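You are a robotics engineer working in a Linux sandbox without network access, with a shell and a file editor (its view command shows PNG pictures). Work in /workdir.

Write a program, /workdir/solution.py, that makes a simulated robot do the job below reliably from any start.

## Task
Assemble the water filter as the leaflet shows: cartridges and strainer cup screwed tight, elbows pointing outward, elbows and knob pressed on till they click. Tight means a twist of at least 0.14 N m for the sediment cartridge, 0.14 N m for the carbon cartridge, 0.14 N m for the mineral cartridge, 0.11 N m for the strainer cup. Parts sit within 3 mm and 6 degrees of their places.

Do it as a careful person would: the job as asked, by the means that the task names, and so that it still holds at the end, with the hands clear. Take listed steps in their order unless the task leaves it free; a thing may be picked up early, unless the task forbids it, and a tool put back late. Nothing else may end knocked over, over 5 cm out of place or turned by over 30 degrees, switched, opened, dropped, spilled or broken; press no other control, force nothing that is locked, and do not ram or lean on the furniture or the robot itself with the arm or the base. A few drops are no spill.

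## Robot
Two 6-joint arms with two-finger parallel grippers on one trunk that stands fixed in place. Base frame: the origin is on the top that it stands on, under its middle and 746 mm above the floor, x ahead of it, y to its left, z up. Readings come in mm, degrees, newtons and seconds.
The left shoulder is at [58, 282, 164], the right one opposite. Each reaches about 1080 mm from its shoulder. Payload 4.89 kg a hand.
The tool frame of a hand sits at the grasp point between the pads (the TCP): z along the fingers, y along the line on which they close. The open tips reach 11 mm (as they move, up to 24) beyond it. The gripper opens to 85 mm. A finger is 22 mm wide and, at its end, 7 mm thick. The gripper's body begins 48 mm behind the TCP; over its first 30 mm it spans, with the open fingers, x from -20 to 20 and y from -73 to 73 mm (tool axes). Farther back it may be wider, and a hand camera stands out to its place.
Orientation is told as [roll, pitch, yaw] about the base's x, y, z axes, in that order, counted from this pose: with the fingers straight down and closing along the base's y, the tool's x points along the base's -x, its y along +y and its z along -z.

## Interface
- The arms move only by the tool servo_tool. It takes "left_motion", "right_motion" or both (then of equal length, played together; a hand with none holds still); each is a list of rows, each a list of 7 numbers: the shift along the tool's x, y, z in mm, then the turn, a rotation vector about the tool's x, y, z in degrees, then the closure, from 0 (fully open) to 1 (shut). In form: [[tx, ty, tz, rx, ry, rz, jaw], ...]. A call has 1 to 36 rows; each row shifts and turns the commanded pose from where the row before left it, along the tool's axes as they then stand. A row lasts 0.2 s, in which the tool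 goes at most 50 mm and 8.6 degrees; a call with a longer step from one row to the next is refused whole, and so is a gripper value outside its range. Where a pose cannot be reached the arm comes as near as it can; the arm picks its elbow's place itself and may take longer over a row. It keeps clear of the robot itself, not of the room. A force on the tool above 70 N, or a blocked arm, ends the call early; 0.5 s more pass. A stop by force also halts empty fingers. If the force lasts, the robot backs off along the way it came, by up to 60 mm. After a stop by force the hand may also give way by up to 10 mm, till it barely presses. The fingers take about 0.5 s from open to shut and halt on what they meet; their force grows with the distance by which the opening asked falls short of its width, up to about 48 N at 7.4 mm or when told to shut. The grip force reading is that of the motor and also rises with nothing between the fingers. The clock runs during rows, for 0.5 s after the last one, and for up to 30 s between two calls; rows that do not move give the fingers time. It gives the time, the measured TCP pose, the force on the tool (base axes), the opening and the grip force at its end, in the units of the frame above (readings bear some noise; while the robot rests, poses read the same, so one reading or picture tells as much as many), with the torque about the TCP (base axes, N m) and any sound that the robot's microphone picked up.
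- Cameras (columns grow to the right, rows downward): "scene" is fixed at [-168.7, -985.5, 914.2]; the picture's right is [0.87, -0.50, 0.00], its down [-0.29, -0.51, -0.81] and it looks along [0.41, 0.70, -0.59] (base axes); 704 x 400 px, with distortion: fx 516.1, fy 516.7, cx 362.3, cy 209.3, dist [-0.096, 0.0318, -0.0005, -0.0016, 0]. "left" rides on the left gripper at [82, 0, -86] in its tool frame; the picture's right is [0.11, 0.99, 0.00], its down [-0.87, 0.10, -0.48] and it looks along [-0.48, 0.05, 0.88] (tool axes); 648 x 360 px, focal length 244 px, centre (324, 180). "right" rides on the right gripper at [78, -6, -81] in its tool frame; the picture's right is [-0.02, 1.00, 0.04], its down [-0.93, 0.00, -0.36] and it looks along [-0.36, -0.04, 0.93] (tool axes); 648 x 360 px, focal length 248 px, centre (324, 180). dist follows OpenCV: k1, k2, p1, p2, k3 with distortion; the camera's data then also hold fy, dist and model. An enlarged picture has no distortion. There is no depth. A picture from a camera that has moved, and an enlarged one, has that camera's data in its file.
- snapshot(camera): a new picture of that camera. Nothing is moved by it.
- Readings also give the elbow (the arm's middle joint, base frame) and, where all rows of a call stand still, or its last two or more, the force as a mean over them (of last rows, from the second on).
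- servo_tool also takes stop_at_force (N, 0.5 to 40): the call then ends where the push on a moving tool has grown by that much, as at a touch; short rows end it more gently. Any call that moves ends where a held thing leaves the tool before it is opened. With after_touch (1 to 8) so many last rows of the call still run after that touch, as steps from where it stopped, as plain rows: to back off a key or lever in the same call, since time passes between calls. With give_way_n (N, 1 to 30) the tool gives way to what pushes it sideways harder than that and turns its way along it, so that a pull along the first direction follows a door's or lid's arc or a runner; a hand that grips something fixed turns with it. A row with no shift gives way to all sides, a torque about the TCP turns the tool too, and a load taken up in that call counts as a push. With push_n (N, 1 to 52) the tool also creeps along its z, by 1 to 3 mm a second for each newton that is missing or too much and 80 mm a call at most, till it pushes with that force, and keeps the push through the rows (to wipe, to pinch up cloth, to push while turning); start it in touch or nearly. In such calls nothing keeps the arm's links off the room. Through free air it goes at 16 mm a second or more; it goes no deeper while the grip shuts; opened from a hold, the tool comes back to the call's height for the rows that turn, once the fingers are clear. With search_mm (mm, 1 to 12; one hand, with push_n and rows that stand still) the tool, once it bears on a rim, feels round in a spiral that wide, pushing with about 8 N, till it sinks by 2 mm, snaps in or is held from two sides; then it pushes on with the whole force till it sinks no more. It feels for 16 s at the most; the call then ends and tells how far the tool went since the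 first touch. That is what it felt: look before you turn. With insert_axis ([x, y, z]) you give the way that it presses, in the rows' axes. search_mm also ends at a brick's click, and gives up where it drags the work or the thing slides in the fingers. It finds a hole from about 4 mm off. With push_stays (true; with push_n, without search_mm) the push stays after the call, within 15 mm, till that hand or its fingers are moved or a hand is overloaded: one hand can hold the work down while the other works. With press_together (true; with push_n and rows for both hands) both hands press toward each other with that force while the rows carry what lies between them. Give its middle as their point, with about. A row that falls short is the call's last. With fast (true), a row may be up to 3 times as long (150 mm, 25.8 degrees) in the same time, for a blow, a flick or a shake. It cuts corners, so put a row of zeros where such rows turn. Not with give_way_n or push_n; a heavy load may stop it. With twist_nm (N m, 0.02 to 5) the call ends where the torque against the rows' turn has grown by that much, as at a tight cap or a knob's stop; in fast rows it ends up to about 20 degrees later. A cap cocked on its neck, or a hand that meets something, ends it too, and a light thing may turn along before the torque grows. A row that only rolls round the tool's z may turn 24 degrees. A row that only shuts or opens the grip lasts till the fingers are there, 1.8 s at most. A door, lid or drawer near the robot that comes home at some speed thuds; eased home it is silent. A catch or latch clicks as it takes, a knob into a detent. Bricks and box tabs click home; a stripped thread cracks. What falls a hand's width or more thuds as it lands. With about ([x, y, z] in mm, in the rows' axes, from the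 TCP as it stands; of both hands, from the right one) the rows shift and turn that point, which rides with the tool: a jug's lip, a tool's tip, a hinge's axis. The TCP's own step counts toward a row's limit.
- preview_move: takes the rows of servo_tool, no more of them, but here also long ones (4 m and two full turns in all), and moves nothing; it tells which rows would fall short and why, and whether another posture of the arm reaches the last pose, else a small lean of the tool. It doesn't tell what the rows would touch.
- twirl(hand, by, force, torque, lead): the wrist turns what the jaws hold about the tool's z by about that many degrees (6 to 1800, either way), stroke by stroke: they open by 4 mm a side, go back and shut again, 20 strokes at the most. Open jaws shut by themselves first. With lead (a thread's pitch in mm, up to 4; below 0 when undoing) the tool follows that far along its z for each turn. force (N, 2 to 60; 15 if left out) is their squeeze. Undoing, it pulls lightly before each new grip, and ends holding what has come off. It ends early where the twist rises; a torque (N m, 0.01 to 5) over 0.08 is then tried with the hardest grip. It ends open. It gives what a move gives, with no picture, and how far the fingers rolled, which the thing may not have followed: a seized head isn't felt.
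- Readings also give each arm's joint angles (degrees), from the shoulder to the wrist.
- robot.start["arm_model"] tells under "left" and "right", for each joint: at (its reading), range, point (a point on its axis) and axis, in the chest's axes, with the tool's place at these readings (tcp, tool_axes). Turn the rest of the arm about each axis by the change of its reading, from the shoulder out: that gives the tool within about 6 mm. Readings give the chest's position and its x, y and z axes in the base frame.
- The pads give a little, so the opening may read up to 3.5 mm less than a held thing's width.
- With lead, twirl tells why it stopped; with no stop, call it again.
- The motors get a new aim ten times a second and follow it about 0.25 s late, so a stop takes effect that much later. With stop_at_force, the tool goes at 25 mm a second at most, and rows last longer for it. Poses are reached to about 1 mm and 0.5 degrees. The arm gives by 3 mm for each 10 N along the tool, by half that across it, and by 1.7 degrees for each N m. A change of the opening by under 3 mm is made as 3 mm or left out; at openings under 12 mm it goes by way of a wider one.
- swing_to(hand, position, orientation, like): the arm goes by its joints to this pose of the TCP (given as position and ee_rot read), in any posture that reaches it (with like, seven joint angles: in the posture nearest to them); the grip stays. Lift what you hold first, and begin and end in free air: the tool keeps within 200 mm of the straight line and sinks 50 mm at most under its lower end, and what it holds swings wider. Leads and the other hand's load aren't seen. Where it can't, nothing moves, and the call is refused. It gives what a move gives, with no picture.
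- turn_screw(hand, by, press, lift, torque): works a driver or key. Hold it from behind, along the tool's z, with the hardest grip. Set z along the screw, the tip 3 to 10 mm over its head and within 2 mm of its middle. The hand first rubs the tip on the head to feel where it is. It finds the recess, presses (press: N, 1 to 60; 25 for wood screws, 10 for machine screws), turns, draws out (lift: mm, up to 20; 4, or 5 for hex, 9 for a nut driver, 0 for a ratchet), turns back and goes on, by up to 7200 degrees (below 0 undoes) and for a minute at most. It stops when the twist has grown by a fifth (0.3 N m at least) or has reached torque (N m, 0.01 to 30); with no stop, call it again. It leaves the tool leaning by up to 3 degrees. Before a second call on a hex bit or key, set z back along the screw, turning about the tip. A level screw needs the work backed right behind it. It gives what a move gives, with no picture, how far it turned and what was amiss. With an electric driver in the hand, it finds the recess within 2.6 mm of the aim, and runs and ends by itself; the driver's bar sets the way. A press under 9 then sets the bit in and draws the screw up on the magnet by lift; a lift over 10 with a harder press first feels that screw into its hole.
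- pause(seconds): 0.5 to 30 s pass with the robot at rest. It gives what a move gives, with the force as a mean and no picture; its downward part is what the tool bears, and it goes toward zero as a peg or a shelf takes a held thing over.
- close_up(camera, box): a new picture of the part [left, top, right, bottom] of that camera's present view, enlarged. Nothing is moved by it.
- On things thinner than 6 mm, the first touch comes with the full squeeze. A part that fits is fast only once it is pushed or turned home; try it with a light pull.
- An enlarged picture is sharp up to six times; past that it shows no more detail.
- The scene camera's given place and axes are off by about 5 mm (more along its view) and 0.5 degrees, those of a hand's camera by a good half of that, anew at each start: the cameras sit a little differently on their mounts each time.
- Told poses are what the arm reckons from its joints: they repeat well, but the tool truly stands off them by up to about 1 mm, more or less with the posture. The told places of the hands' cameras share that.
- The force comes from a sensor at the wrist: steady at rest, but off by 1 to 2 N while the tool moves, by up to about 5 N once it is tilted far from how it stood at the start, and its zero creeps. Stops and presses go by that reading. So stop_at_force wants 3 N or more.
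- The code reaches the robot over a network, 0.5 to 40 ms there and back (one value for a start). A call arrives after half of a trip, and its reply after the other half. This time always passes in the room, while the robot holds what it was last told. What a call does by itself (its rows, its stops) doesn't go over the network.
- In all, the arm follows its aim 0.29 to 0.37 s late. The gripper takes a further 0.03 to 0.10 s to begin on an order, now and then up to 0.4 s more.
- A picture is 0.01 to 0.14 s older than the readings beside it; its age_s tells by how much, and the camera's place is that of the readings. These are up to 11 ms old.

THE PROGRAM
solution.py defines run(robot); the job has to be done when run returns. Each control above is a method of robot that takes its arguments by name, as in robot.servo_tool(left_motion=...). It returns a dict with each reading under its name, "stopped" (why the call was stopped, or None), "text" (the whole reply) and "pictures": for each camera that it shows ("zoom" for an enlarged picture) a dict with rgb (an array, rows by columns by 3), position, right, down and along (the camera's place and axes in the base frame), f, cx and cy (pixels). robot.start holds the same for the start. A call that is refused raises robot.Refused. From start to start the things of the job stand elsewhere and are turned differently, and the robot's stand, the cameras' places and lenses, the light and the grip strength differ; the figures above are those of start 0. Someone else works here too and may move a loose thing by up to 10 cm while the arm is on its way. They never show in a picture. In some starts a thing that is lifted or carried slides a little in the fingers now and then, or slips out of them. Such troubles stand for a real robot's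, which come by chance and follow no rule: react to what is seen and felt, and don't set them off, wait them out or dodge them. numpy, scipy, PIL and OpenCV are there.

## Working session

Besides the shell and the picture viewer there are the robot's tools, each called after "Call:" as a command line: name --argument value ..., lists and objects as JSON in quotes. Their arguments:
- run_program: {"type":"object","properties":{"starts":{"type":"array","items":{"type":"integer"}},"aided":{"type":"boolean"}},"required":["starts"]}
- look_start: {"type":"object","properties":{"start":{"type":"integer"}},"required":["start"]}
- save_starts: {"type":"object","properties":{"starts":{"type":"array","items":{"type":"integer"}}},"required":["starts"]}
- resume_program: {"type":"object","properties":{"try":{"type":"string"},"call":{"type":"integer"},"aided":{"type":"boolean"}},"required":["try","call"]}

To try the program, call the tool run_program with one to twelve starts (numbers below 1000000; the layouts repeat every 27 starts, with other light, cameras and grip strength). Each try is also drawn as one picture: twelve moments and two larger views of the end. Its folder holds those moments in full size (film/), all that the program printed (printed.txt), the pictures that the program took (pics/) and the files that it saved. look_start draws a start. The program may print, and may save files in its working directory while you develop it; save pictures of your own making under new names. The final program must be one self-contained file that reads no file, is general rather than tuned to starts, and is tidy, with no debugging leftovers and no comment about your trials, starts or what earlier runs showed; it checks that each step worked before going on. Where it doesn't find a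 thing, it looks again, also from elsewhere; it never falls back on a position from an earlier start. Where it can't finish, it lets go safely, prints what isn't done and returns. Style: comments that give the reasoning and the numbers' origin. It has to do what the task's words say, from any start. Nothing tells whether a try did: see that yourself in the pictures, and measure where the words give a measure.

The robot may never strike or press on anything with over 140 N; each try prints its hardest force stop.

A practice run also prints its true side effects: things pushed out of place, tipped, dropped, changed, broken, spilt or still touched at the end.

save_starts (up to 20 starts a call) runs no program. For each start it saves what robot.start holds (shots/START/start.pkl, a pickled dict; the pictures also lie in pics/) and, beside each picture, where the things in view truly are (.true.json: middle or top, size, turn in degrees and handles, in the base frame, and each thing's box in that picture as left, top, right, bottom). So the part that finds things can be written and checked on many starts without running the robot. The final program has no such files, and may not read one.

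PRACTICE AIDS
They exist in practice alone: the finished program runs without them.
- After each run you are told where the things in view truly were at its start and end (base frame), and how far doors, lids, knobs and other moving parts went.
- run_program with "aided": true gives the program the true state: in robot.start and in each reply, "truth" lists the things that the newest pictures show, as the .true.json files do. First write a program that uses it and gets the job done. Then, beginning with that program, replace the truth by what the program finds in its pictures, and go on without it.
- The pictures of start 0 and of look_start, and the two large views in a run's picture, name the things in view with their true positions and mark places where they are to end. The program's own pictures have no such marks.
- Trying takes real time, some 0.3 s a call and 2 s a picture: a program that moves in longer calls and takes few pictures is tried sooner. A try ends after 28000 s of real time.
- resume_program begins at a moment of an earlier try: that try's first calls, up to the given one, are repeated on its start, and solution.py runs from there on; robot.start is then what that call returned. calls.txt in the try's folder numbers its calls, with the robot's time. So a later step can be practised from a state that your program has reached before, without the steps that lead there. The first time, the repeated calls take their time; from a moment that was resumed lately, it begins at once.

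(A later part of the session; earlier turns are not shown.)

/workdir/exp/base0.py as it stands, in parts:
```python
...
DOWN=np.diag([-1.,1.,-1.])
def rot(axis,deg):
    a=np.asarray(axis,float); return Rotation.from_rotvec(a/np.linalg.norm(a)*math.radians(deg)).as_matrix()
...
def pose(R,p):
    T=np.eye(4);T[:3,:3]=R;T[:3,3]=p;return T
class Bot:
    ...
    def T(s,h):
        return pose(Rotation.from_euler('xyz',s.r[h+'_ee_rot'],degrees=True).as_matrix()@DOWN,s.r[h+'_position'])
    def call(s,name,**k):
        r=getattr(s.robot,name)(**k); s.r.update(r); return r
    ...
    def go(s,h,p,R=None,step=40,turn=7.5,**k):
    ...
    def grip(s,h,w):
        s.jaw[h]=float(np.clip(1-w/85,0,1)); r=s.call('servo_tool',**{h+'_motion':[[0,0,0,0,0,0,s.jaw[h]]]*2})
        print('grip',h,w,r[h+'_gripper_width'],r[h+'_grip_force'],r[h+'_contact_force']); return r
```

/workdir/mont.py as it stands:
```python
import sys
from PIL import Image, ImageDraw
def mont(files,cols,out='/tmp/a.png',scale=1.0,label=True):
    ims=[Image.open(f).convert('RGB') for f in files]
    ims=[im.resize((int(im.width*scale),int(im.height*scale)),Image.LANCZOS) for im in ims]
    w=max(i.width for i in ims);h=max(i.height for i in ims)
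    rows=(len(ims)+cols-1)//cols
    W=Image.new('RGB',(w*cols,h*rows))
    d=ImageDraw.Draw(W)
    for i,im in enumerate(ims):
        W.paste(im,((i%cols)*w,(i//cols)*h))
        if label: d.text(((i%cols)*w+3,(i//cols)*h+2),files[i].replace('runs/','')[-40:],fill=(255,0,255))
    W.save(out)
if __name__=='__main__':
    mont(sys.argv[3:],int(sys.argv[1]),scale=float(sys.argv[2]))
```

```bash
cd /workdir; d=$(ls -d runs/* | tail -1); cat $d/printed.txt | cut -c1-1500; ls $d/pics
```

```text
[{'name': 'filter manifold', 'centre': [288.0, 72.0, 18.0], 'size': [277.0, 151.0, 52.0], 'yaw': 75.0, 'tilt': 0, 'foot_top_z': [-8.0, 45.0]}, {'name': 'mesh strainer', 'centre': [383.0, -122.0, 18.0], 'size': [15.0, 15.0, 34.0], 'yaw': 168.0, 'tilt': 0, 'foot_top_z': [2.0, 35.0]}, {'name': 'sediment cartridge', 'centre': [395.0, 320.0, 59.0], 'size': [50.0, 50.0, 115.0], 'yaw': 76.0, 'tilt': 0, 'foot_top_z': [2.0, 117.0]}, {'name': 'carbon cartridge', 'centre': [309.0, 317.0, 59.0], 'size': [50.0, 50.0, 115.0], 'yaw': -7.0, 'tilt': 0, 'foot_top_z': [2.0, 117.0]}, {'name': 'mineral cartridge', 'centre': [262.0, 275.0, 27.0], 'size': [50.0, 50.0, 115.0], 'yaw': 79.0, 'tilt': 90, 'foot_top_z': [-2.0, 55.0]}, {'name': 'strainer cup', 'centre': [322.0, -172.0, 19.0], 'size': [36.0, 36.0, 44.0], 'yaw': 72.0, 'tilt': 92, 'foot_top_z': [0.0, 38.0]}, {'name': 'red elbow', 'centre': [368.0, -229.0, 12.0], 'size': [35.0, 24.0, 40.0], 'yaw': 78.0, 'tilt': 94, 'foot_top_z': [-3.0, 28.0]}, {'name': 'blue elbow', 'centre': [395.0, -181.0, 12.0], 'size': [35.0, 24.0, 40.0], 'yaw': 173.0, 'tilt': 94, 'foot_top_z': [-3.0, 28.0]}, {'name': 'flow knob', 'centre': [263.0, -234.0, 15.0], 'size': [31.0, 31.0, 27.0], 'yaw': 57.0, 'tilt': 0, 'foot_top_z': [2.0, 29.0]}, {'name': 'water filter leaflet', 'centre':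 [590.0, 53.0, 125.0], 'size': [420.0, 193.0, 265.0], 'yaw': -95.0, 'tilt': 0, 'foot_top_z': [-8.0, 257.0]}, {'name': 'fittings board', 'centre': [329.0, -177.0, 1.0], 'size': [157.0, 220.0, 1
go left [678.7 342.9 340. ] err [-0.3 -0.4  0.4] 0.0 F [-0.4, 0.5, -1.0] w 85.0 None
0.5546772480010986 ['stopped', 'text', 'clock', 'left_position', 'left_ee_rot', 'left_contact_force', 'left_torque', 'left_gripper_width', 'left_grip_force', 'left_joint angles', 'left_elbow', 'right_position', 'right_ee_rot', 'right_contact_force', 'right_torque', 'right_gripper_width', 'right_grip_force', 'right_joint angles', 'right_elbow', "left joints allow a turn about the tool's z of", 'chest position', 'chest axes', 'truth', 'pictures'] []
go right [ 624.1 -221.7  340. ] err [-0.3  0.   0.2] 0.0 F [0.3, 0.0, -0.9] w 85.0 None
0.616318941116333 ['stopped', 'text', 'clock', 'left_position', 'left_ee_rot', 'left_contact_force', 'left_torque', 'left_gripper_width', 'left_grip_force', 'left_joint angles', 'left_elbow', 'right_position', 'right_ee_rot', 'right_contact_force', 'right_torque', 'right_gripper_width', 'right_grip_force', 'right_joint angles', 'right_elbow', "right joints allow a turn about the tool's z of", 'chest position', 'chest axes', 'truth', 'pictures'] []
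clock: 2.3
left_position: [678.5, 342.4, 340.0]
left_ee_rot: [0.0, 0.0, 0.0]
left_contact_force: [-0.6, 0.5, -1.0]
left_torque: [-0.07, -0.09, 0.0]
left_gripper_width: 85.0
left_grip_force: 0.0
left_joint angles: [-5.3, 16.0, 0.0, 72.6, 88.6, 90.0, -5.3]
left_elbow: [176.9, 424.0, 573.0]
right_position: [623.8, -221.7, 340.2]
right_ee_rot: [0.0, 0.1, 0.0]
right_contact_force: [0.3, 0.0, -0.9]
right_torque: [0.0, 0.03, -0.03]
right_gripper_width: 85.0
right_grip_force: 0.1
right_joint angles: [6.4, 12.3, 0.0, 77.2, 89.5, 90.0, 6.4]
right_elbow: [149.0, -403.0, 579.0]
right joints allow a turn about the tool's z of: [160.0, -180.0]
chest position: [-0.3, -0.1, 164.0]
chest axes: [[1.0, 0.0, 0.0], [0.0, 1.0, 0.0], [0.0, 0.0, 1.0]]
go left [400 330 300] err [ 0.2  0.4 -0.4] 0.1 F [0.0, 0.5, -0.7] w 85.0 None
go right [ 400 -250  300] err [-0.7 -0.5 -0.2] 0.2 F [0.1, 0.2, -0.7] w 85.0 None
7.3 [400.6, 330.2, 299.8] [0.0, 0.0, 0.0] [-7.6, -23.0, 0.0, 114.9, 91.9, 90.0, -7.6]
8.2 [400.7, 330.2, 299.8] [0.0, 0.0, 0.0] [-7.6, -23.0, 0.0, 114.9, 91.9, 90.0, -7.6]
9.0 [400.7, 330.2, 299.8] [0.0, 0.0, 0.0] [-7.6, -23.0, 0.0, 114.9, 91.9, 90.0, -7.6]
go left [380 100 250] err [-0.7  0.   0. ] 0.3 F [0.6, 1.0, -0.7] w 85.0 None
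0.4458165168762207 taken ['stopped', 'text', 'taken', 'truth', 'pictures']
0.41844749450683594 2.00 times; it has an f, cx and cy of its own
0.7970795631408691 1.00 times; it has an f, cx and cy of its own
0.08839702606201172 {'stopped': None, 'text': "right hand would fall short: row 1 (row 1: the arm would meet the robot's body; short by 125.0 mm and 0.0 degrees; no clear posture reaches the last pose from here)", 'right hand would fall short': "row 1 (row 1: the arm would meet the robot's body; short by 125.0 mm and 0.0 degrees; no clear posture reaches the last pose from here)", 'truth': [{'name': 'filter manifold', 'centre': [288.0, 72.0, 18.0], 'size': [277.0, 151.0, 52.0], 'yaw': 75.0, 'tilt': 0, 'foot_top_z': [-8.0, 45.0]}, {'name': 'mesh strainer', 'centre': [383.0, -122.0, 18.0], 'size': [15.0, 15.0, 34.0], 'yaw': 168.0, 'tilt': 0, 'foot_top_z': [2.0, 35.0]}, {'name': 'sediment cartridge', 'centre': [395.0, 320.0, 59.0], 'size': [50.0, 50.0, 115.0], 'yaw': 76.0, 'tilt': 0, 'foot_top_z': [2.0, 117.0]}, {'name': 'carbon cartridge', 'centre': [309.0, 317.0, 59.0], 'size': [50.0, 50.0, 115.0], 'yaw': -7.0, 'tilt': 0, 'foot_top_z': [2.0, 117.0]}, {'name': 'mineral cartridge', 'centre': [262.0, 275.0, 27.0], 'size': [50.0, 50.0, 115.0], 'yaw': 79.0, 'tilt': 90, 'foot_top_z': [-2.0, 55.0]}, {'name': 'strainer cup', 'centre': [322.0, -172.0, 19.0], 'size': [36.0, 36.0, 44.0], 'yaw': 72.0, 'tilt': 92, 'foot_top_z': [0.0, 38.0]}, {'name': 'red elbow', 'centre': [368.0, -229.0, 12.0], 'size': [35.0, 24.0, 40.0], 'yaw': 78.0, 'tilt': 94, 'foot_top_z': [-3.0, 28.0]}, {'name': 'blue elbow', 'centre': [395.0, -181.0, 12.0], 'size': [35.0, 24.0, 40.0], 'yaw': 173.0, 'tilt': 94, 'foot
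0.0452265739440918 {'stopped': None, 'text': 'every row is in reach', 'every row is in reach': '', 'truth': [{'name': 'filter manifold', 'centre': [288.0, 72.0, 18.0], 'size': [277.0, 151.0, 52.0], 'yaw': 75.0, 'tilt': 0, 'foot_top_z': [-8.0, 45.0]}, {'name': 'mesh strainer', 'centre': [383.0, -122.0, 18.0], 'size': [15.0, 15.0, 34.0], 'yaw': 168.0, 'tilt': 0, 'foot_top_z': [2.0, 35.0]}, {'name': 'sediment cartridge', 'centre': [395.0, 320.0, 59.0], 'size': [50.0, 50.0, 115.0], 'yaw': 76.0, 'tilt': 0, 'foot_top_z': [2.0, 117.0]}, {'name': 'carbon cartridge', 'centre': [309.0, 317.0, 59.0], 'size': [50.0, 50.0, 115.0], 'yaw': -7.0, 'tilt': 0, 'foot_top_z': [2.0, 117.0]}, {'name': 'mineral cartridge', 'centre': [262.0, 275.0, 27.0], 'size': [50.0, 50.0, 115.0], 'yaw': 79.0, 'tilt': 90, 'foot_top_z': [-2.0, 55.0]}, {'name': 'strainer cup', 'centre': [322.0, -172.0, 19.0], 'size': [36.0, 36.0, 44.0], 'yaw': 72.0, 'tilt': 92, 'foot_top_z': [0.0, 38.0]}, {'name': 'red elbow', 'centre': [368.0, -229.0, 12.0], 'size': [35.0, 24.0, 40.0], 'yaw': 78.0, 'tilt': 94, 'foot_top_z': [-3.0, 28.0]}, {'name': 'blue elbow', 'centre': [395.0, -181.0, 12.0], 'size': [35.0, 24.0, 40.0], 'yaw': 173.0, 'tilt': 94, 'foot_top_z': [-3.0, 28.0]}, {'name': 'flow knob', 'centre': [263.0, -234.0, 15.0], 'size': [31.0, 31.0, 27.0], 'yaw': 57.0, 'tilt': 0, 'foot_top_z': [2.0, 29.0]}, {'name': 'water filter leaflet', 'centre': [590.0, 53.0, 125.0], 'size': [420.0, 193.0, 265.0], 'yaw': -95.0, 'tilt': 0, 'foot
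clock: 12.0
left_position: [379.6, 100.2, 250.1]
left_ee_rot: [0.0, 25.1, 0.1]
left_contact_force: [0.6, 1.5, -0.4]
left_mean force: [0.61, 1.21, -0.55]
left_torque: [-0.22, 0.1, 0.09]
left_gripper_width: 85.0
left_grip_force: 0.1
left_joint angles: [22.4, 4.9, 0.0, 96.6, 78.2, 80.6, 20.6]
left_elbow: [90.9, 400.0, 587.0]
right_position: [399.8, -249.8, 300.0]
right_ee_rot: [0.0, 0.1, 0.0]
right_contact_force: [0.1, 0.3, -0.5]
right_mean force: [0.08, 0.25, -0.59]
right_torque: [-0.05, 0.01, -0.02]
right_gripper_width: 85.0
right_grip_force: 0.1
right_joint angles: [5.9, -18.5, 0.0, 112.2, 93.5, 90.0, 6.0]
right_elbow: [-75.1, -427.0, 567.1]
chest position: [-0.3, -0.1, 164.0]
chest axes: [[1.0, 0.0, 0.0], [0.0, 1.0, 0.0], [0.0, 0.0, 1.0]]
000_left.json
000_left.png
000_right.json
000_right.png
000_scene.json
000_scene.png
010_left.json
010_left.png
011_zoom.json
011_zoom.png
012_zoom.json
012_zoom.png
```

```bash
cd /workdir; python3 mont.py 3 1 runs/005_start7/pics/01*.png; cat runs/005_start7/pics/01*.json
```

```text
{"position": [339.9, 92.6, 359.6], "right": [-0.0344, 0.9994, 0.002], "down": [0.9977, 0.0345, -0.0591], "along": [-0.0592, -0.0001, -0.9983], "f": 215.3, "cx": 324.0, "cy": 180.0, "age_s": 0.021}{"position": [340.0, 92.7, 359.6], "right": [-0.0345, 0.9994, 0.0014], "down": [0.9976, 0.0346, -0.0594], "along": [-0.0595, -0.0006, -0.9982], "f": 430.6, "cx": 324.0, "cy": 180.0, "age_s": 0.018}{"position": [340.0, 92.7, 359.6], "right": [-0.0346, 0.9994, 0.0011], "down": [0.9976, 0.0347, -0.0596], "along": [-0.0596, -0.0009, -0.9982], "f": 215.3, "cx": 324.0, "cy": 180.0, "age_s": 0.038}
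```

View /tmp/a.png

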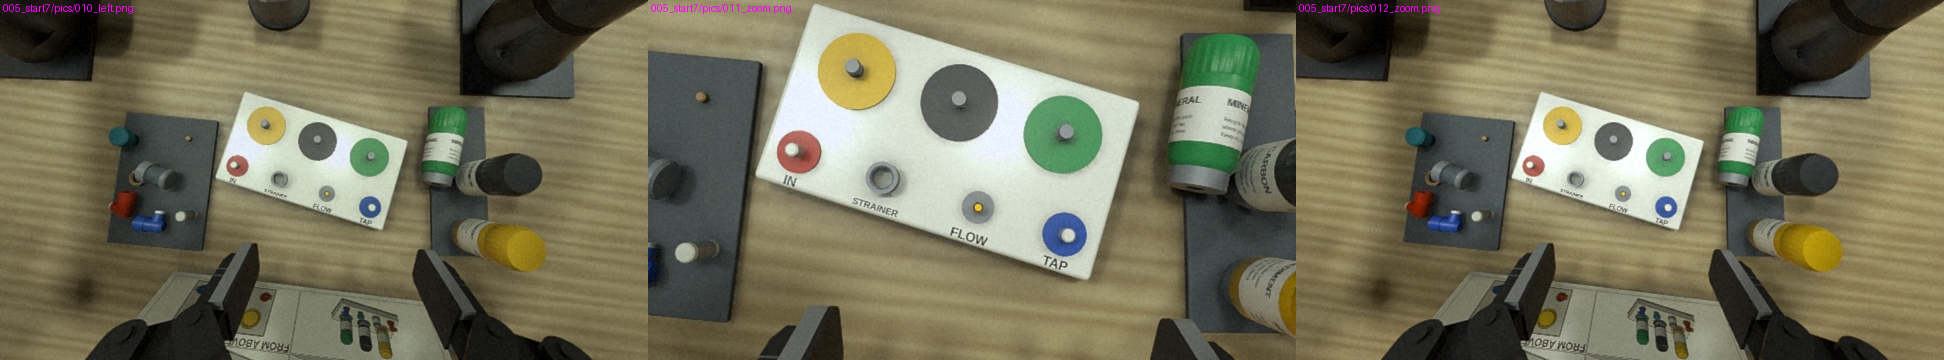

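```bash
cd /workdir && cat >> exp/base0.py <<'E'
from PIL import Image
import sys,builtins
_log=open('log.txt','w')
def print(*a):
    builtins.print(*a,file=_log); _log.flush()
def camT(p): return pose(np.c_[p['right'],p['down'],p['along']],p['position'])
def zoom(b,h,P,rad,name):
    if h not in b.mount:
        p=b.call('snapshot',camera=h)['pictures'][h]; b.mount[h]=(np.linalg.inv(b.T(h))@camT(p),p['f'])
    M,f=b.mount[h]; C=b.T(h)@M; q=C[:3,:3].T@(np.array(P,float)-C[:3,3]); u=324+f*q[0]/q[2]; v=180+f*q[1]/q[2]; r=max(30,f*rad/q[2])
    box=[max(0,u-1.8*r),max(0,v-r),min(648,u+1.8*r),min(360,v+r)]
    try: p=b.call('close_up',camera=h,box=[float(round(x)) for x in box])['pictures']['zoom']
    except Exception as e: print(name,e); return
    pickle.dump(dict(p,L=b.T('left'),R=b.T('right'),qL=b.r['left_joint angles'],qR=b.r['right_joint angles'],wL=b.r['left_gripper_width'],wR=b.r['right_gripper_width']),open(name+'.pkl','wb')); Image.fromarray(p['rgb']).save(name+'.png'); return p
Bot.mount={}
def look(b,h,P,dist,az,tilt):
    """camera's line of sight: tilt from straight down, heading az"""
    R=rot(Z,az)@rot(Y,25-tilt)@DOWN
    d=rot(Z,az)@rot(Y,-tilt)@(-Z); c=np.array(P,float)-dist*d
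    b.go(h,c-R@np.array([80,0,-83.]),R); b.call('pause',seconds=1.0)
E
cat > exp/e1.py <<'E'
def run(robot):
    b=Bot(robot)
    for h in('left','right'):
        p=np.array(b.r[h+'_position']);p[2]=340; b.go(h,p)
    b.go('left',[400,330,300]); b.go('right',[400,-250,300])
    cup=[322,-172,19];red=[368,-229,12];blue=[395,-181,12];knob=[263,-234,15];mesh=[383,-122,18];gr=[262,275,27]
    M=lambda x,y:np.array([288,72,36])+rot(Z,75)@np.array([x,y,0])
    look(b,'right',cup,230,0,0); zoom(b,'right',cup,30,'cup_top')
    look(b,'right',blue,230,0,0); zoom(b,'right',blue,30,'blue_top')
    look(b,'left',gr,330,0,0); zoom(b,'left',gr,65,'cart_top')
    look(b,'left',M(0,0),260,-15,0); zoom(b,'left',M(0,0),85,'man_top')
    b.go('left',[400,330,300],DOWN)
    b.go('right',[420,-330,200],DOWN)
    b.go('right',[400,-340,130],rot(Z,90)@rot(Y,-20)@DOWN); b.call('pause',seconds=1)
    zoom(b,'right',mesh,25,'mesh_ob');zoom(b,'right',blue,25,'blue_ob');zoom(b,'right',cup,25,'cup_ob')
    b.go('right',[500,-400,200],rot(Z,0)@DOWN)
    b.go('right',[450,-340,70],rot(Z,20)@rot(X,75)@DOWN); b.call('pause',seconds=1)
    zoom(b,'right',mesh,25,'mesh_side');zoom(b,'right',blue,25,'blue_side');zoom(b,'right',cup,25,'cup_side');zoom(b,'right',M(-80,-40),25,'stud_side');zoom(b,'right',[395,320,60],25,'cart_side')
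    b.go('right',[420,-330,70],rot(Z,60)@rot(X,75)@DOWN); b.call('pause',seconds=1)
    zoom(b,'right',knob,25,'knob_side');zoom(b,'right',cup,25,'cup_side2');zoom(b,'right',M(-80,30),25,'stud_side2')
    b.go('right',[420,-330,330]); 
    b.go('right',[380,-200,380],rot(Z,25)@rot(X,90)@DOWN)
    b.go('left',[380,200,330],DOWN); b.call('pause',seconds=1)
    zoom(b,'right',[380,200,400],110,'g_side');zoom(b,'right',[330,200,480],180,'g_side_w'); b.call('snapshot',camera='right')
    b.go('left',[380,200,330],rot(Z,90)@DOWN); b.call('pause',seconds=1)
    zoom(b,'right',[380,200,400],110,'g_front')
    for w in(85,60,40,20,0):
        b.grip('left',w); zoom(b,'right',[380,200,370],70,'g_front%d'%w)
    b.go('left',[380,200,330],DOWN); b.call('pause',seconds=1)
    zoom(b,'right',[370,200,380],80,'g_side0')
E
cat exp/base0.py exp/e1.py > solution.py
```

```text
(no output)
```

Call:
run_program --starts '[7]' --aided true

```text
start 7: the program ran to its end; ended at 64 s after 61 calls; force stops 0; side effects: none; picture: runs/006_start7/film.png
truly, at the start (base frame, mm): filter manifold middle [288.0, 72.0, 18.0], turned 75.0 degrees; mesh strainer middle [383.0, -122.0, 18.0], turned 168.0 degrees; sediment cartridge middle [395.0, 320.0, 59.0], turned 76.0 degrees; carbon cartridge middle [309.0, 317.0, 59.0], turned -7.0 degrees; mineral cartridge middle [262.0, 275.0, 27.0], turned 79.0 degrees; strainer cup middle [322.0, -172.0, 19.0], turned 72.0 degrees; red elbow middle [368.0, -229.0, 12.0], turned 78.0 degrees; blue elbow middle [395.0, -181.0, 12.0], turned 173.0 degrees; flow knob middle [263.0, -234.0, 15.0], turned 57.0 degrees; water filter leaflet middle [590.0, 53.0, 125.0], turned -95.0 degrees; fittings board middle [329.0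, -177.0, 1.0], turned -93.0 degrees
truly, at the end (base frame, mm): filter manifold middle [288.0, 72.0, 18.0], turned 75.0 degrees; mesh strainer middle [383.0, -122.0, 18.0], turned 168.0 degrees; sediment cartridge middle [395.0, 320.0, 59.0], turned 76.0 degrees; carbon cartridge middle [309.0, 317.0, 59.0], turned -7.0 degrees; mineral cartridge middle [262.0, 275.0, 27.0], turned 79.0 degrees; strainer cup middle [322.0, -172.0, 19.0], turned 72.0 degrees; red elbow middle [368.0, -229.0, 12.0], turned 78.0 degrees; blue elbow middle [395.0, -181.0, 12.0], turned 173.0 degrees; flow knob middle [263.0, -234.0, 15.0], turned 57.0 degrees; water filter leaflet middle [590.0, 53.0, 125.0], turned -95.0 degrees; cartridge board middle [309.0, 317.0, 1.0], turned -88.0 degrees; fittings board middle [329.0, -177.0, 1.0], turned -93.0 degrees
```

```bash
cd /workdir; d=$(ls -d runs/* | tail -1); cat $d/log.txt | cut -c1-200; python3 mont.py 3 1 $d/{cup,blue,cart,man,mesh,knob,stud}_*.png
```

```text
go left [678.7 342.9 340. ] err [-0.3 -0.4  0.4] 0.0 F [-0.4, 0.5, -1.0] w 85.0 None
go right [ 624.1 -221.7  340. ] err [-0.3  0.   0.2] 0.0 F [0.3, 0.0, -0.9] w 85.0 None
go left [400 330 300] err [ 0.2  0.4 -0.4] 0.1 F [0.0, 0.5, -0.7] w 85.0 None
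go right [ 400 -250  300] err [-0.7 -0.5 -0.2] 0.2 F [0.1, 0.2, -0.7] w 85.0 None
go right [ 359.4 -172.   140. ] err [-0.   0.4  0.2] 0.42 F [0.6, -0.2, -3.8] w 85.0 None
go right [ 432.4 -181.   133. ] err [ 0.3 -0.4 -0.6] 0.1 F [0.4, -0.3, -3.8] w 85.0 None
go left [299.4 275.  248. ] err [-0.7  0.4  0.5] 0.36 F [0.7, 0.8, -0.3] w 85.0 None
go left [324.2  62.3 187. ] err [-0.1 -0.   0.1] 0.27 F [1.2, 0.7, -0.4] w 85.0 None
go left [400 330 300] err [-0.4  0.6 -0.9] 0.55 F [-0.4, -0.5, -0.2] w 85.0 None
go right [ 420 -330  200] err [ 0.3 -1.   0.5] 0.44 F [0.1, 0.2, -0.4] w 85.0 None
go right [ 400 -340  130] err [-0.2  0.6 -0.6] 0.2 F [0.6, 0.2, 0.1] w 85.0 None
go right [ 500 -400  200] err [ 0.1 -0.1  0.5] 0.36 F [-0.1, 0.4, 0.0] w 85.0 None
go right [ 450 -340   70] err [0.  0.3 0.8] 0.22 F [1.5, 1.2, -3.2] w 85.0 None
go right [ 420 -330   70] err [ 0.1  0.2 -0.5] 0.3 F [1.7, 1.2, -7.4] w 85.0 None
go right [ 420 -330  330] err [-2.2 -1.1 -0.3] 0.2 F [1.8, 1.2, -7.4] w 85.0 None
go right [ 380 -200  380] err [ 0.6 -0.3  0.4] 0.57 F [1.7, 1.8, -4.5] w 85.0 None
go left [380 200 330] err [ 1.1 -0.5  0.3] 0.42 F [-0.7, 0.5, 0.1] w 85.0 None
go left [380 200 330] err [ 0.2 -0.1 -0.3] 0.14 F [-0.8, 0.4, -0.7] w 85.0 None
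grip left 85 85.0 0.0 [-1.2, 0.2, -0.8]
grip left 60 60.5 0.1 [-0.8, 0.2, -0.8]
grip left 40 40.2 0.1 [-0.8, 0.3, -0.9]
grip left 20 20.3 0.1 [-0.8, 0.4, -0.9]
grip left 0 0.0 40.6 [-0.9, 0.3, -0.7]
go left [380 200 330] err [ 0.  -0.1 -0.7] 0.17 F [-0.1, 0.7, -0.6] w 0.0 None
```

View /tmp/a.png

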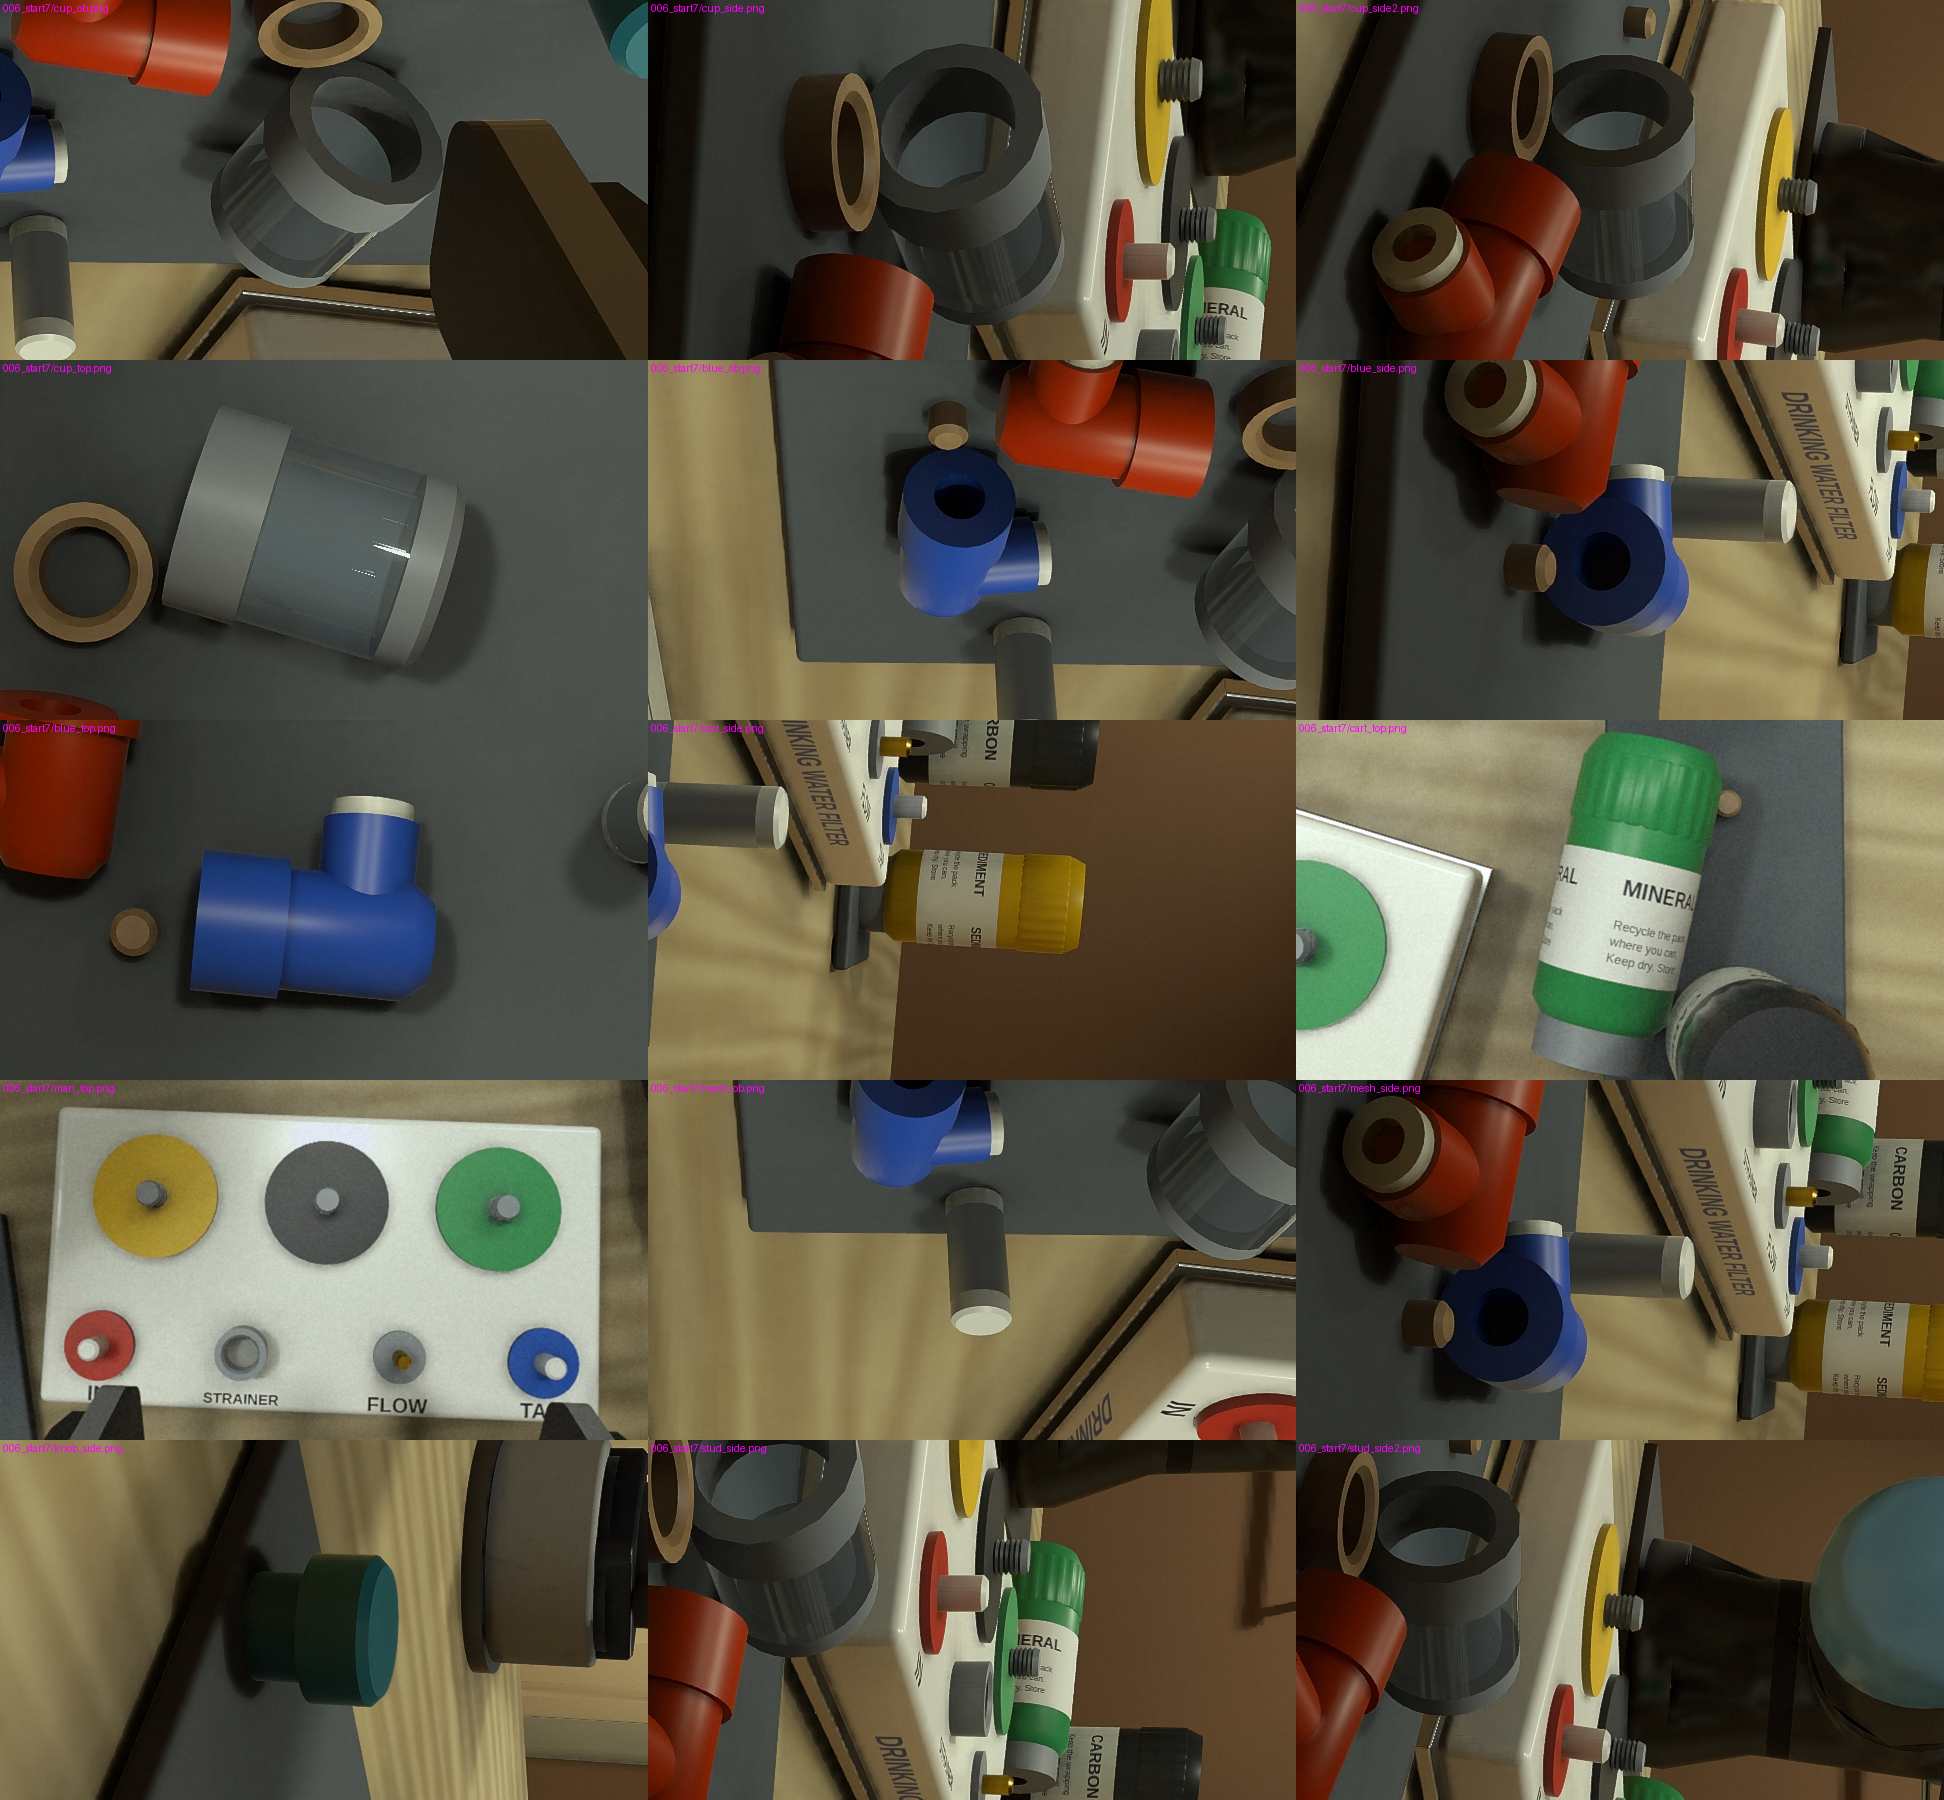

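```bash
cd /workdir; cat > grid.py <<'E'
import pickle,numpy as np,cv2,sys
def rect(p,O,U,V,ur,vr,ppm,step=10):
    us=np.arange(ur[0],ur[1],1/ppm);vs=np.arange(vr[0],vr[1],1/ppm)
    P=np.array(O)+us[None,:,None]*np.array(U)+vs[:,None,None]*np.array(V)
    q=(P-p['position'])@np.c_[p['right'],p['down'],p['along']]
    im=cv2.remap(p['rgb'],(p['cx']+p['f']*q[...,0]/q[...,2]-.5).astype('f4'),(p['cy']+p['f']*q[...,1]/q[...,2]-.5).astype('f4'),cv2.INTER_CUBIC)
    im=(255*(im/255.)**0.6).astype('u1')
    ov=im.copy()
    for u in range(int(np.ceil(ur[0]/step))*step,ur[1],step):
        x=int((u-ur[0])*ppm);cv2.line(ov,(x,0),(x,9999),(0,255,255),1)
        if u%(2*step)==0: cv2.putText(im,str(u),(x+1,10),0,.35,(255,255,0));cv2.putText(ov,str(u),(x+1,10),0,.35,(255,255,0))
    for v in range(int(np.ceil(vr[0]/step))*step,vr[1],step):
        y=int((v-vr[0])*ppm);cv2.line(ov,(0,y),(9999,y),(0,255,255),1)
        if v%(2*step)==0: cv2.putText(im,str(v),(0,y-1),0,.35,(255,255,0));cv2.putText(ov,str(v),(0,y-1),0,.35,(255,255,0))
    return cv2.addWeighted(im,.75,ov,.25,0)
E
python3 - <<'E'
from grid import *
d='runs/006_start7/'
L=lambda n:pickle.load(open(d+n+'.pkl','rb'))
a=[]
for n,ax in(('g_side_w',0),('g_side',0),('g_front',1)):
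    p=L(n);T=p['L'];a.append(rect(p,T[:3,3],T[:3,ax],T[:3,2],(-100,125) if n!='g_side_w' else(-150,300),(-170,40) if n!='g_side_w' else(-380,40),2.4 if n!='g_side_w' else 1.2,10 if n!='g_side_w' else 20))
b=[]
for n,ax in(('g_front60',1),('g_front40',1),('g_front20',1),('g_side0',0)):
    p=L(n);T=p['L'];b.append(rect(p,T[:3,3],T[:3,ax],T[:3,2],(-75,75),(-100,40),2.7))
a=np.hstack(a);b=np.hstack(b);w=min(a.shape[1],b.shape[1])
cv2.imwrite('/tmp/a.png',np.vstack([a[:,:w],b[:,:w]])[...,::-1])
E
```

```text
(no output)
```

View /tmp/a.png

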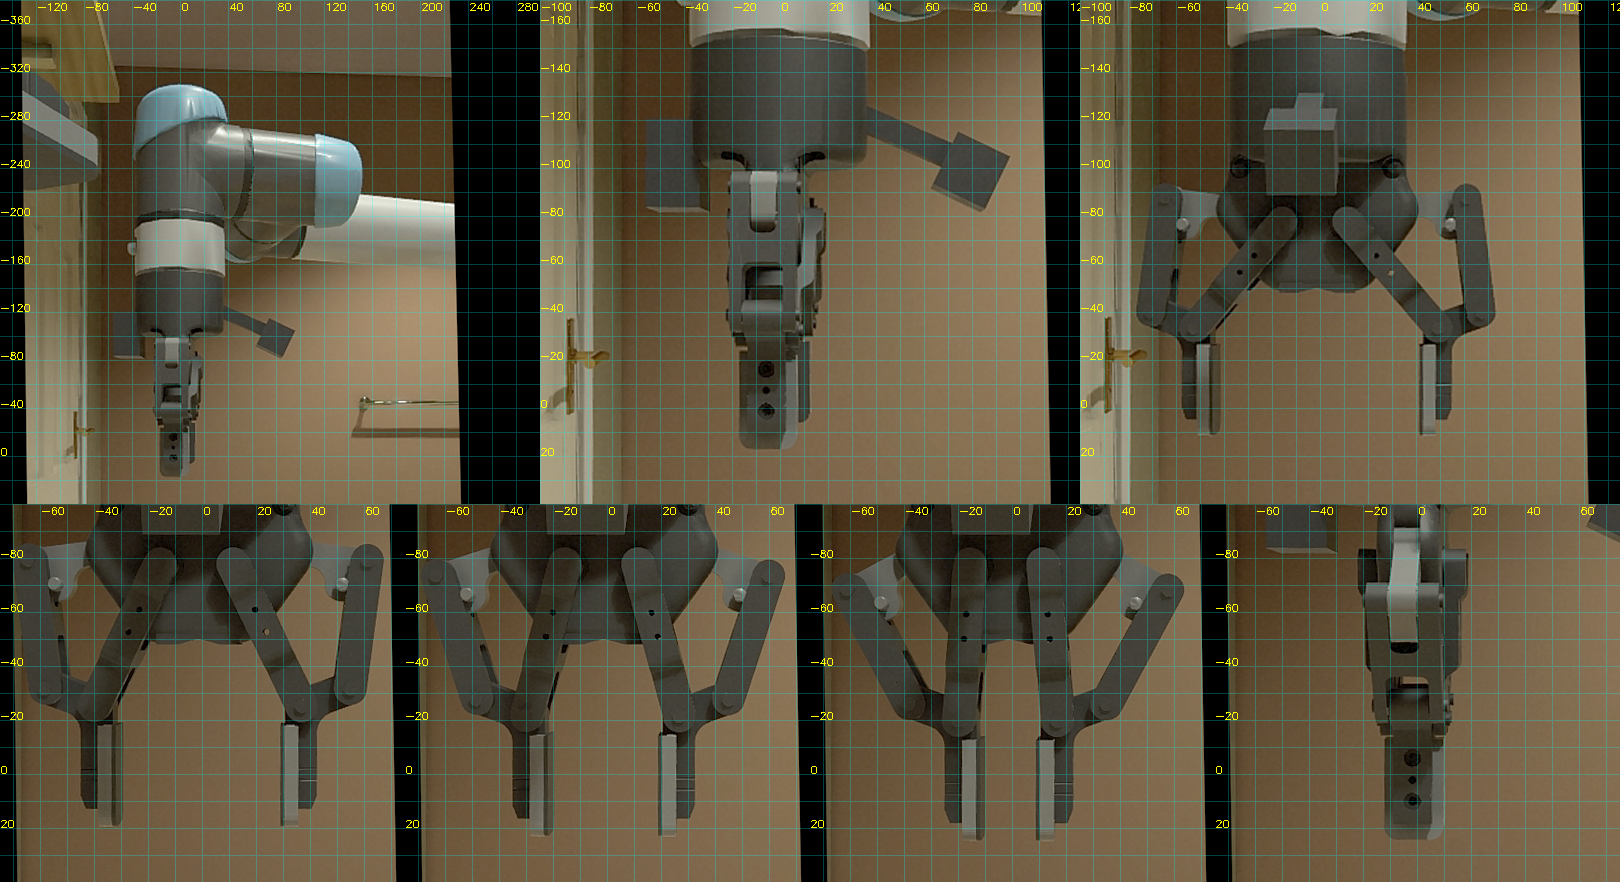

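```bash
cd /workdir; python3 - <<'E'
from grid import *
from scipy.spatial.transform import Rotation as Ro
d='runs/006_start7/'
L=lambda n:pickle.load(open(d+n+'.pkl','rb'))
s=277/264
def ax(y): 
    R=Ro.from_euler('z',y,degrees=True).as_matrix(); return R[:,0]*s,-R[:,1]*s
a=rect(L('man_top'),[288,72,31],*ax(75),(-140,140),(-80,80),4)
b=rect(L('cart_top'),[262,275,27],*ax(79),(-40,40),(-80,80),4,5)
c=rect(L('cup_top'),[322,-172,19],*ax(72-90),(-30,30),(-30,30),8,5)
e=rect(L('blue_top'),[395,-181,13],*ax(173),(-30,30),(-30,30),8,5)
def side(n,P,r,ppm):
    p=L(n);v=np.array(P)-p['position'];u=np.cross(v,[0,0,1]);u/=np.linalg.norm(u)
    return rect(p,P,u*s,np.array([0,0,-s]),(-r,r),(-r,r),ppm,5)
f=side('knob_side',[263,-234,15],30,8)
g=[side('mesh_side',[383,-122,18],24,10)]
M=lambda x,y,z:np.array([288,72,z])+s*Ro.from_euler('z',75,degrees=True).apply([x,y,0])
g.append(side('stud_side2',M(-84,30,31),24,10));g.append(side('stud_side',M(-75,-42,31),48,5))
cv2.imwrite('/tmp/a.png',np.vstack([np.hstack([a,b]),np.hstack([c,e,f]),np.hstack(g)])[...,::-1])
E
```

```text
(no output)
```

View /tmp/a.png

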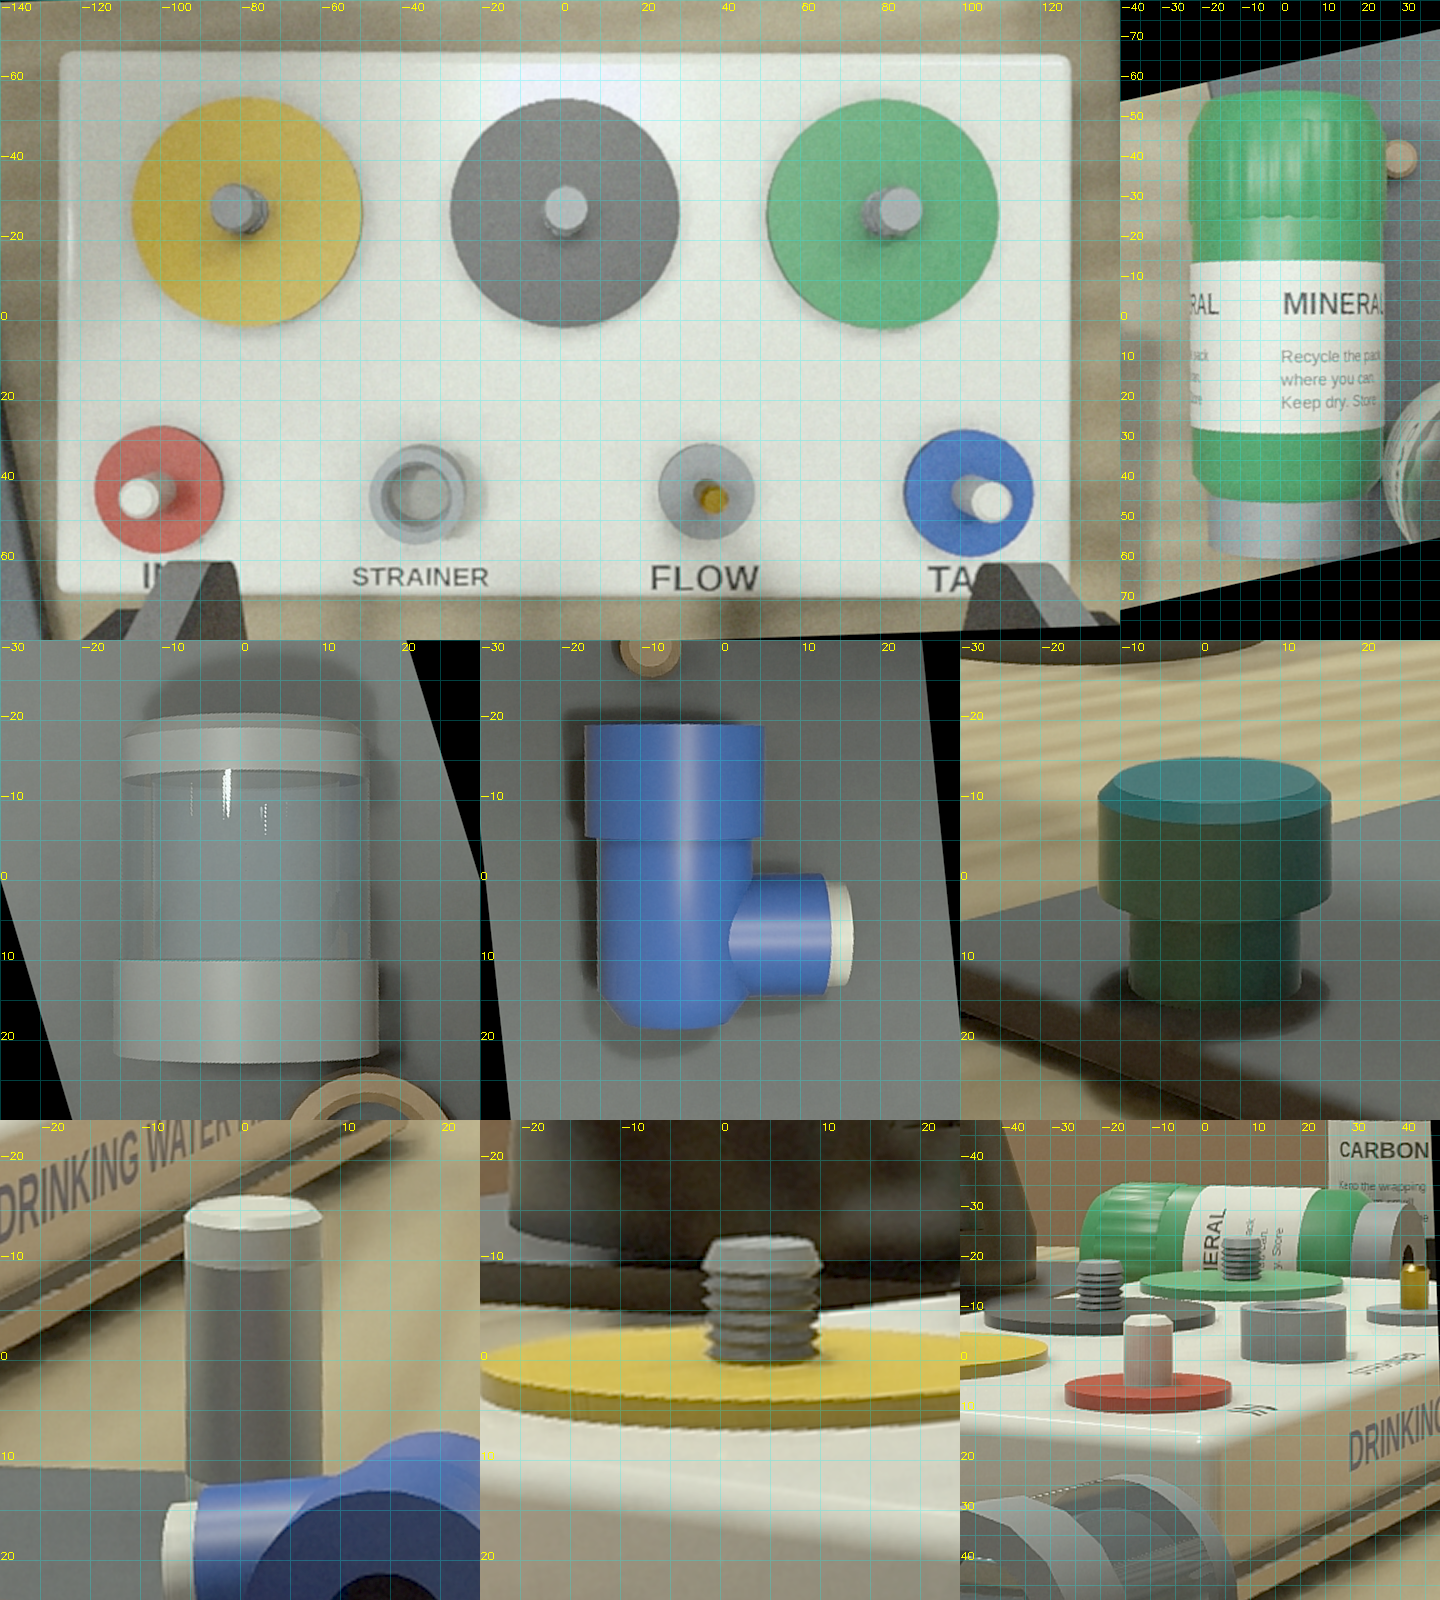

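```bash
cd /workdir && cat >> exp/base0.py <<'E'
STD=('clock','left_','right_','chest','left j','right j')
def extra(r): return [l for l in r['text'].split('\n') if not l.startswith(STD)]
def rep(b,h,r,tag,thing=None):
    t=[(t['centre'],t['yaw'],t['tilt']) for t in (b.call('snapshot',camera=h)['truth'] if thing else []) if thing in t['name'] or 'manif' in t['name']]
    print(tag,'t',r['clock'],r[h+'_position'],r[h+'_ee_rot'],'F',r[h+'_contact_force'],'M',r[h+'_torque'],'w',r[h+'_gripper_width'],r[h+'_grip_force'],'|',r['stopped'],extra(r),t)
def tip(w): return math.sqrt(57.15**2-(w/2-5.5)**2)-32.6
E
cat > exp/e1.py <<'E'
def run(robot):
    b=Bot(robot); s=277/264
    for h in('left','right'):
        p=np.array(b.r[h+'_position']);p[2]=340; b.go(h,p)
    b.go('left',[395,320,300]); b.go('right',[400,-330,300])
    M=lambda x,y,z:np.array([288,72,-8])+rot(Z,75)@np.array([x,y,z])*s
    h='left'
    b.go(h,[395,320,105],DOWN); b.go(h,[395,320,102],DOWN);r=b.grip(h,42); rep(b,h,r,'grip','sedi')
    r=b.go(h,[395,320,240]); rep(b,h,r,'lift','sedi')
    P=M(-80,26,36)
    b.go(h,P+[0,0,200],DOWN);r=b.go(h,P+[0,0,120],DOWN);r=b.go(h,P+[0,0,117],DOWN); rep(b,h,r,'above','sedi')
    r=b.go(h,P+[0,0,95],step=1,stop_at_force=5); rep(b,h,r,'touch','sedi')
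    r=b.call('servo_tool',left_motion=[[0,0,0,0,0,0,b.jaw[h]]]*5,push_n=8,search_mm=4); rep(b,h,r,'search','sedi')
    for i in range(4):
        r=b.call('twirl',hand=h,by=720,force=20,torque=0.2,lead=2.0); rep(b,h,r,'twirl','sedi')
        if r['stopped']: break
    b.grip(h,70); r=b.go(h,P+[0,0,200]); rep(b,h,r,'off','sedi')
    b.go(h,[400,330,300],DOWN)
    h='right'
    b.grip(h,40)
    b.go(h,[383,-122,100],DOWN);b.go(h,[383,-122,44],DOWN);r=b.grip(h,12); rep(b,h,r,'grip','mesh')
    b.go(h,[383,-122,200],DOWN)
    P=M(-36,-44,33);R=rot(Z,165)@DOWN
    b.go(h,P+[0,0,200],R);b.go(h,P+[0,0,62],R);r=b.go(h,P+[0,0,58],R);rep(b,h,r,'above','mesh')
    r=b.go(h,P+[0,0,35],step=1,stop_at_force=4); rep(b,h,r,'touch','mesh')
    b.grip(h,30); r=b.go(h,P+[0,0,200]); rep(b,h,r,'off','mesh')
    b.grip(h,55)
    b.go(h,[300,-234,200],rot(Z,90)@DOWN);b.go(h,[263,-234,100]);b.go(h,[263,-234,36]);r=b.grip(h,0); rep(b,h,r,'grip','knob')
    b.go(h,[300,-234,220]);P=M(36,-44,36)
    b.go(h,P+[0,0,200],R);b.go(h,P+[0,0,54],R);r=b.go(h,P+[0,0,50],R);rep(b,h,r,'above','knob')
    r=b.go(h,P+[0,0,28],step=1,stop_at_force=4); rep(b,h,r,'touch','knob')
    for i in range(8):
        r=b.call('servo_tool',right_motion=[[0,0,1,0,0,0,1]]*2+[[0,0,0,0,0,0,1]]);rep(b,h,r,'push','knob')
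        if r['right_contact_force'][2]>45: break
    b.grip(h,50); r=b.go(h,P+[0,0,200]); rep(b,h,r,'off','knob')
E
cat exp/base0.py exp/e1.py > solution.py
```

```text
(no output)
```

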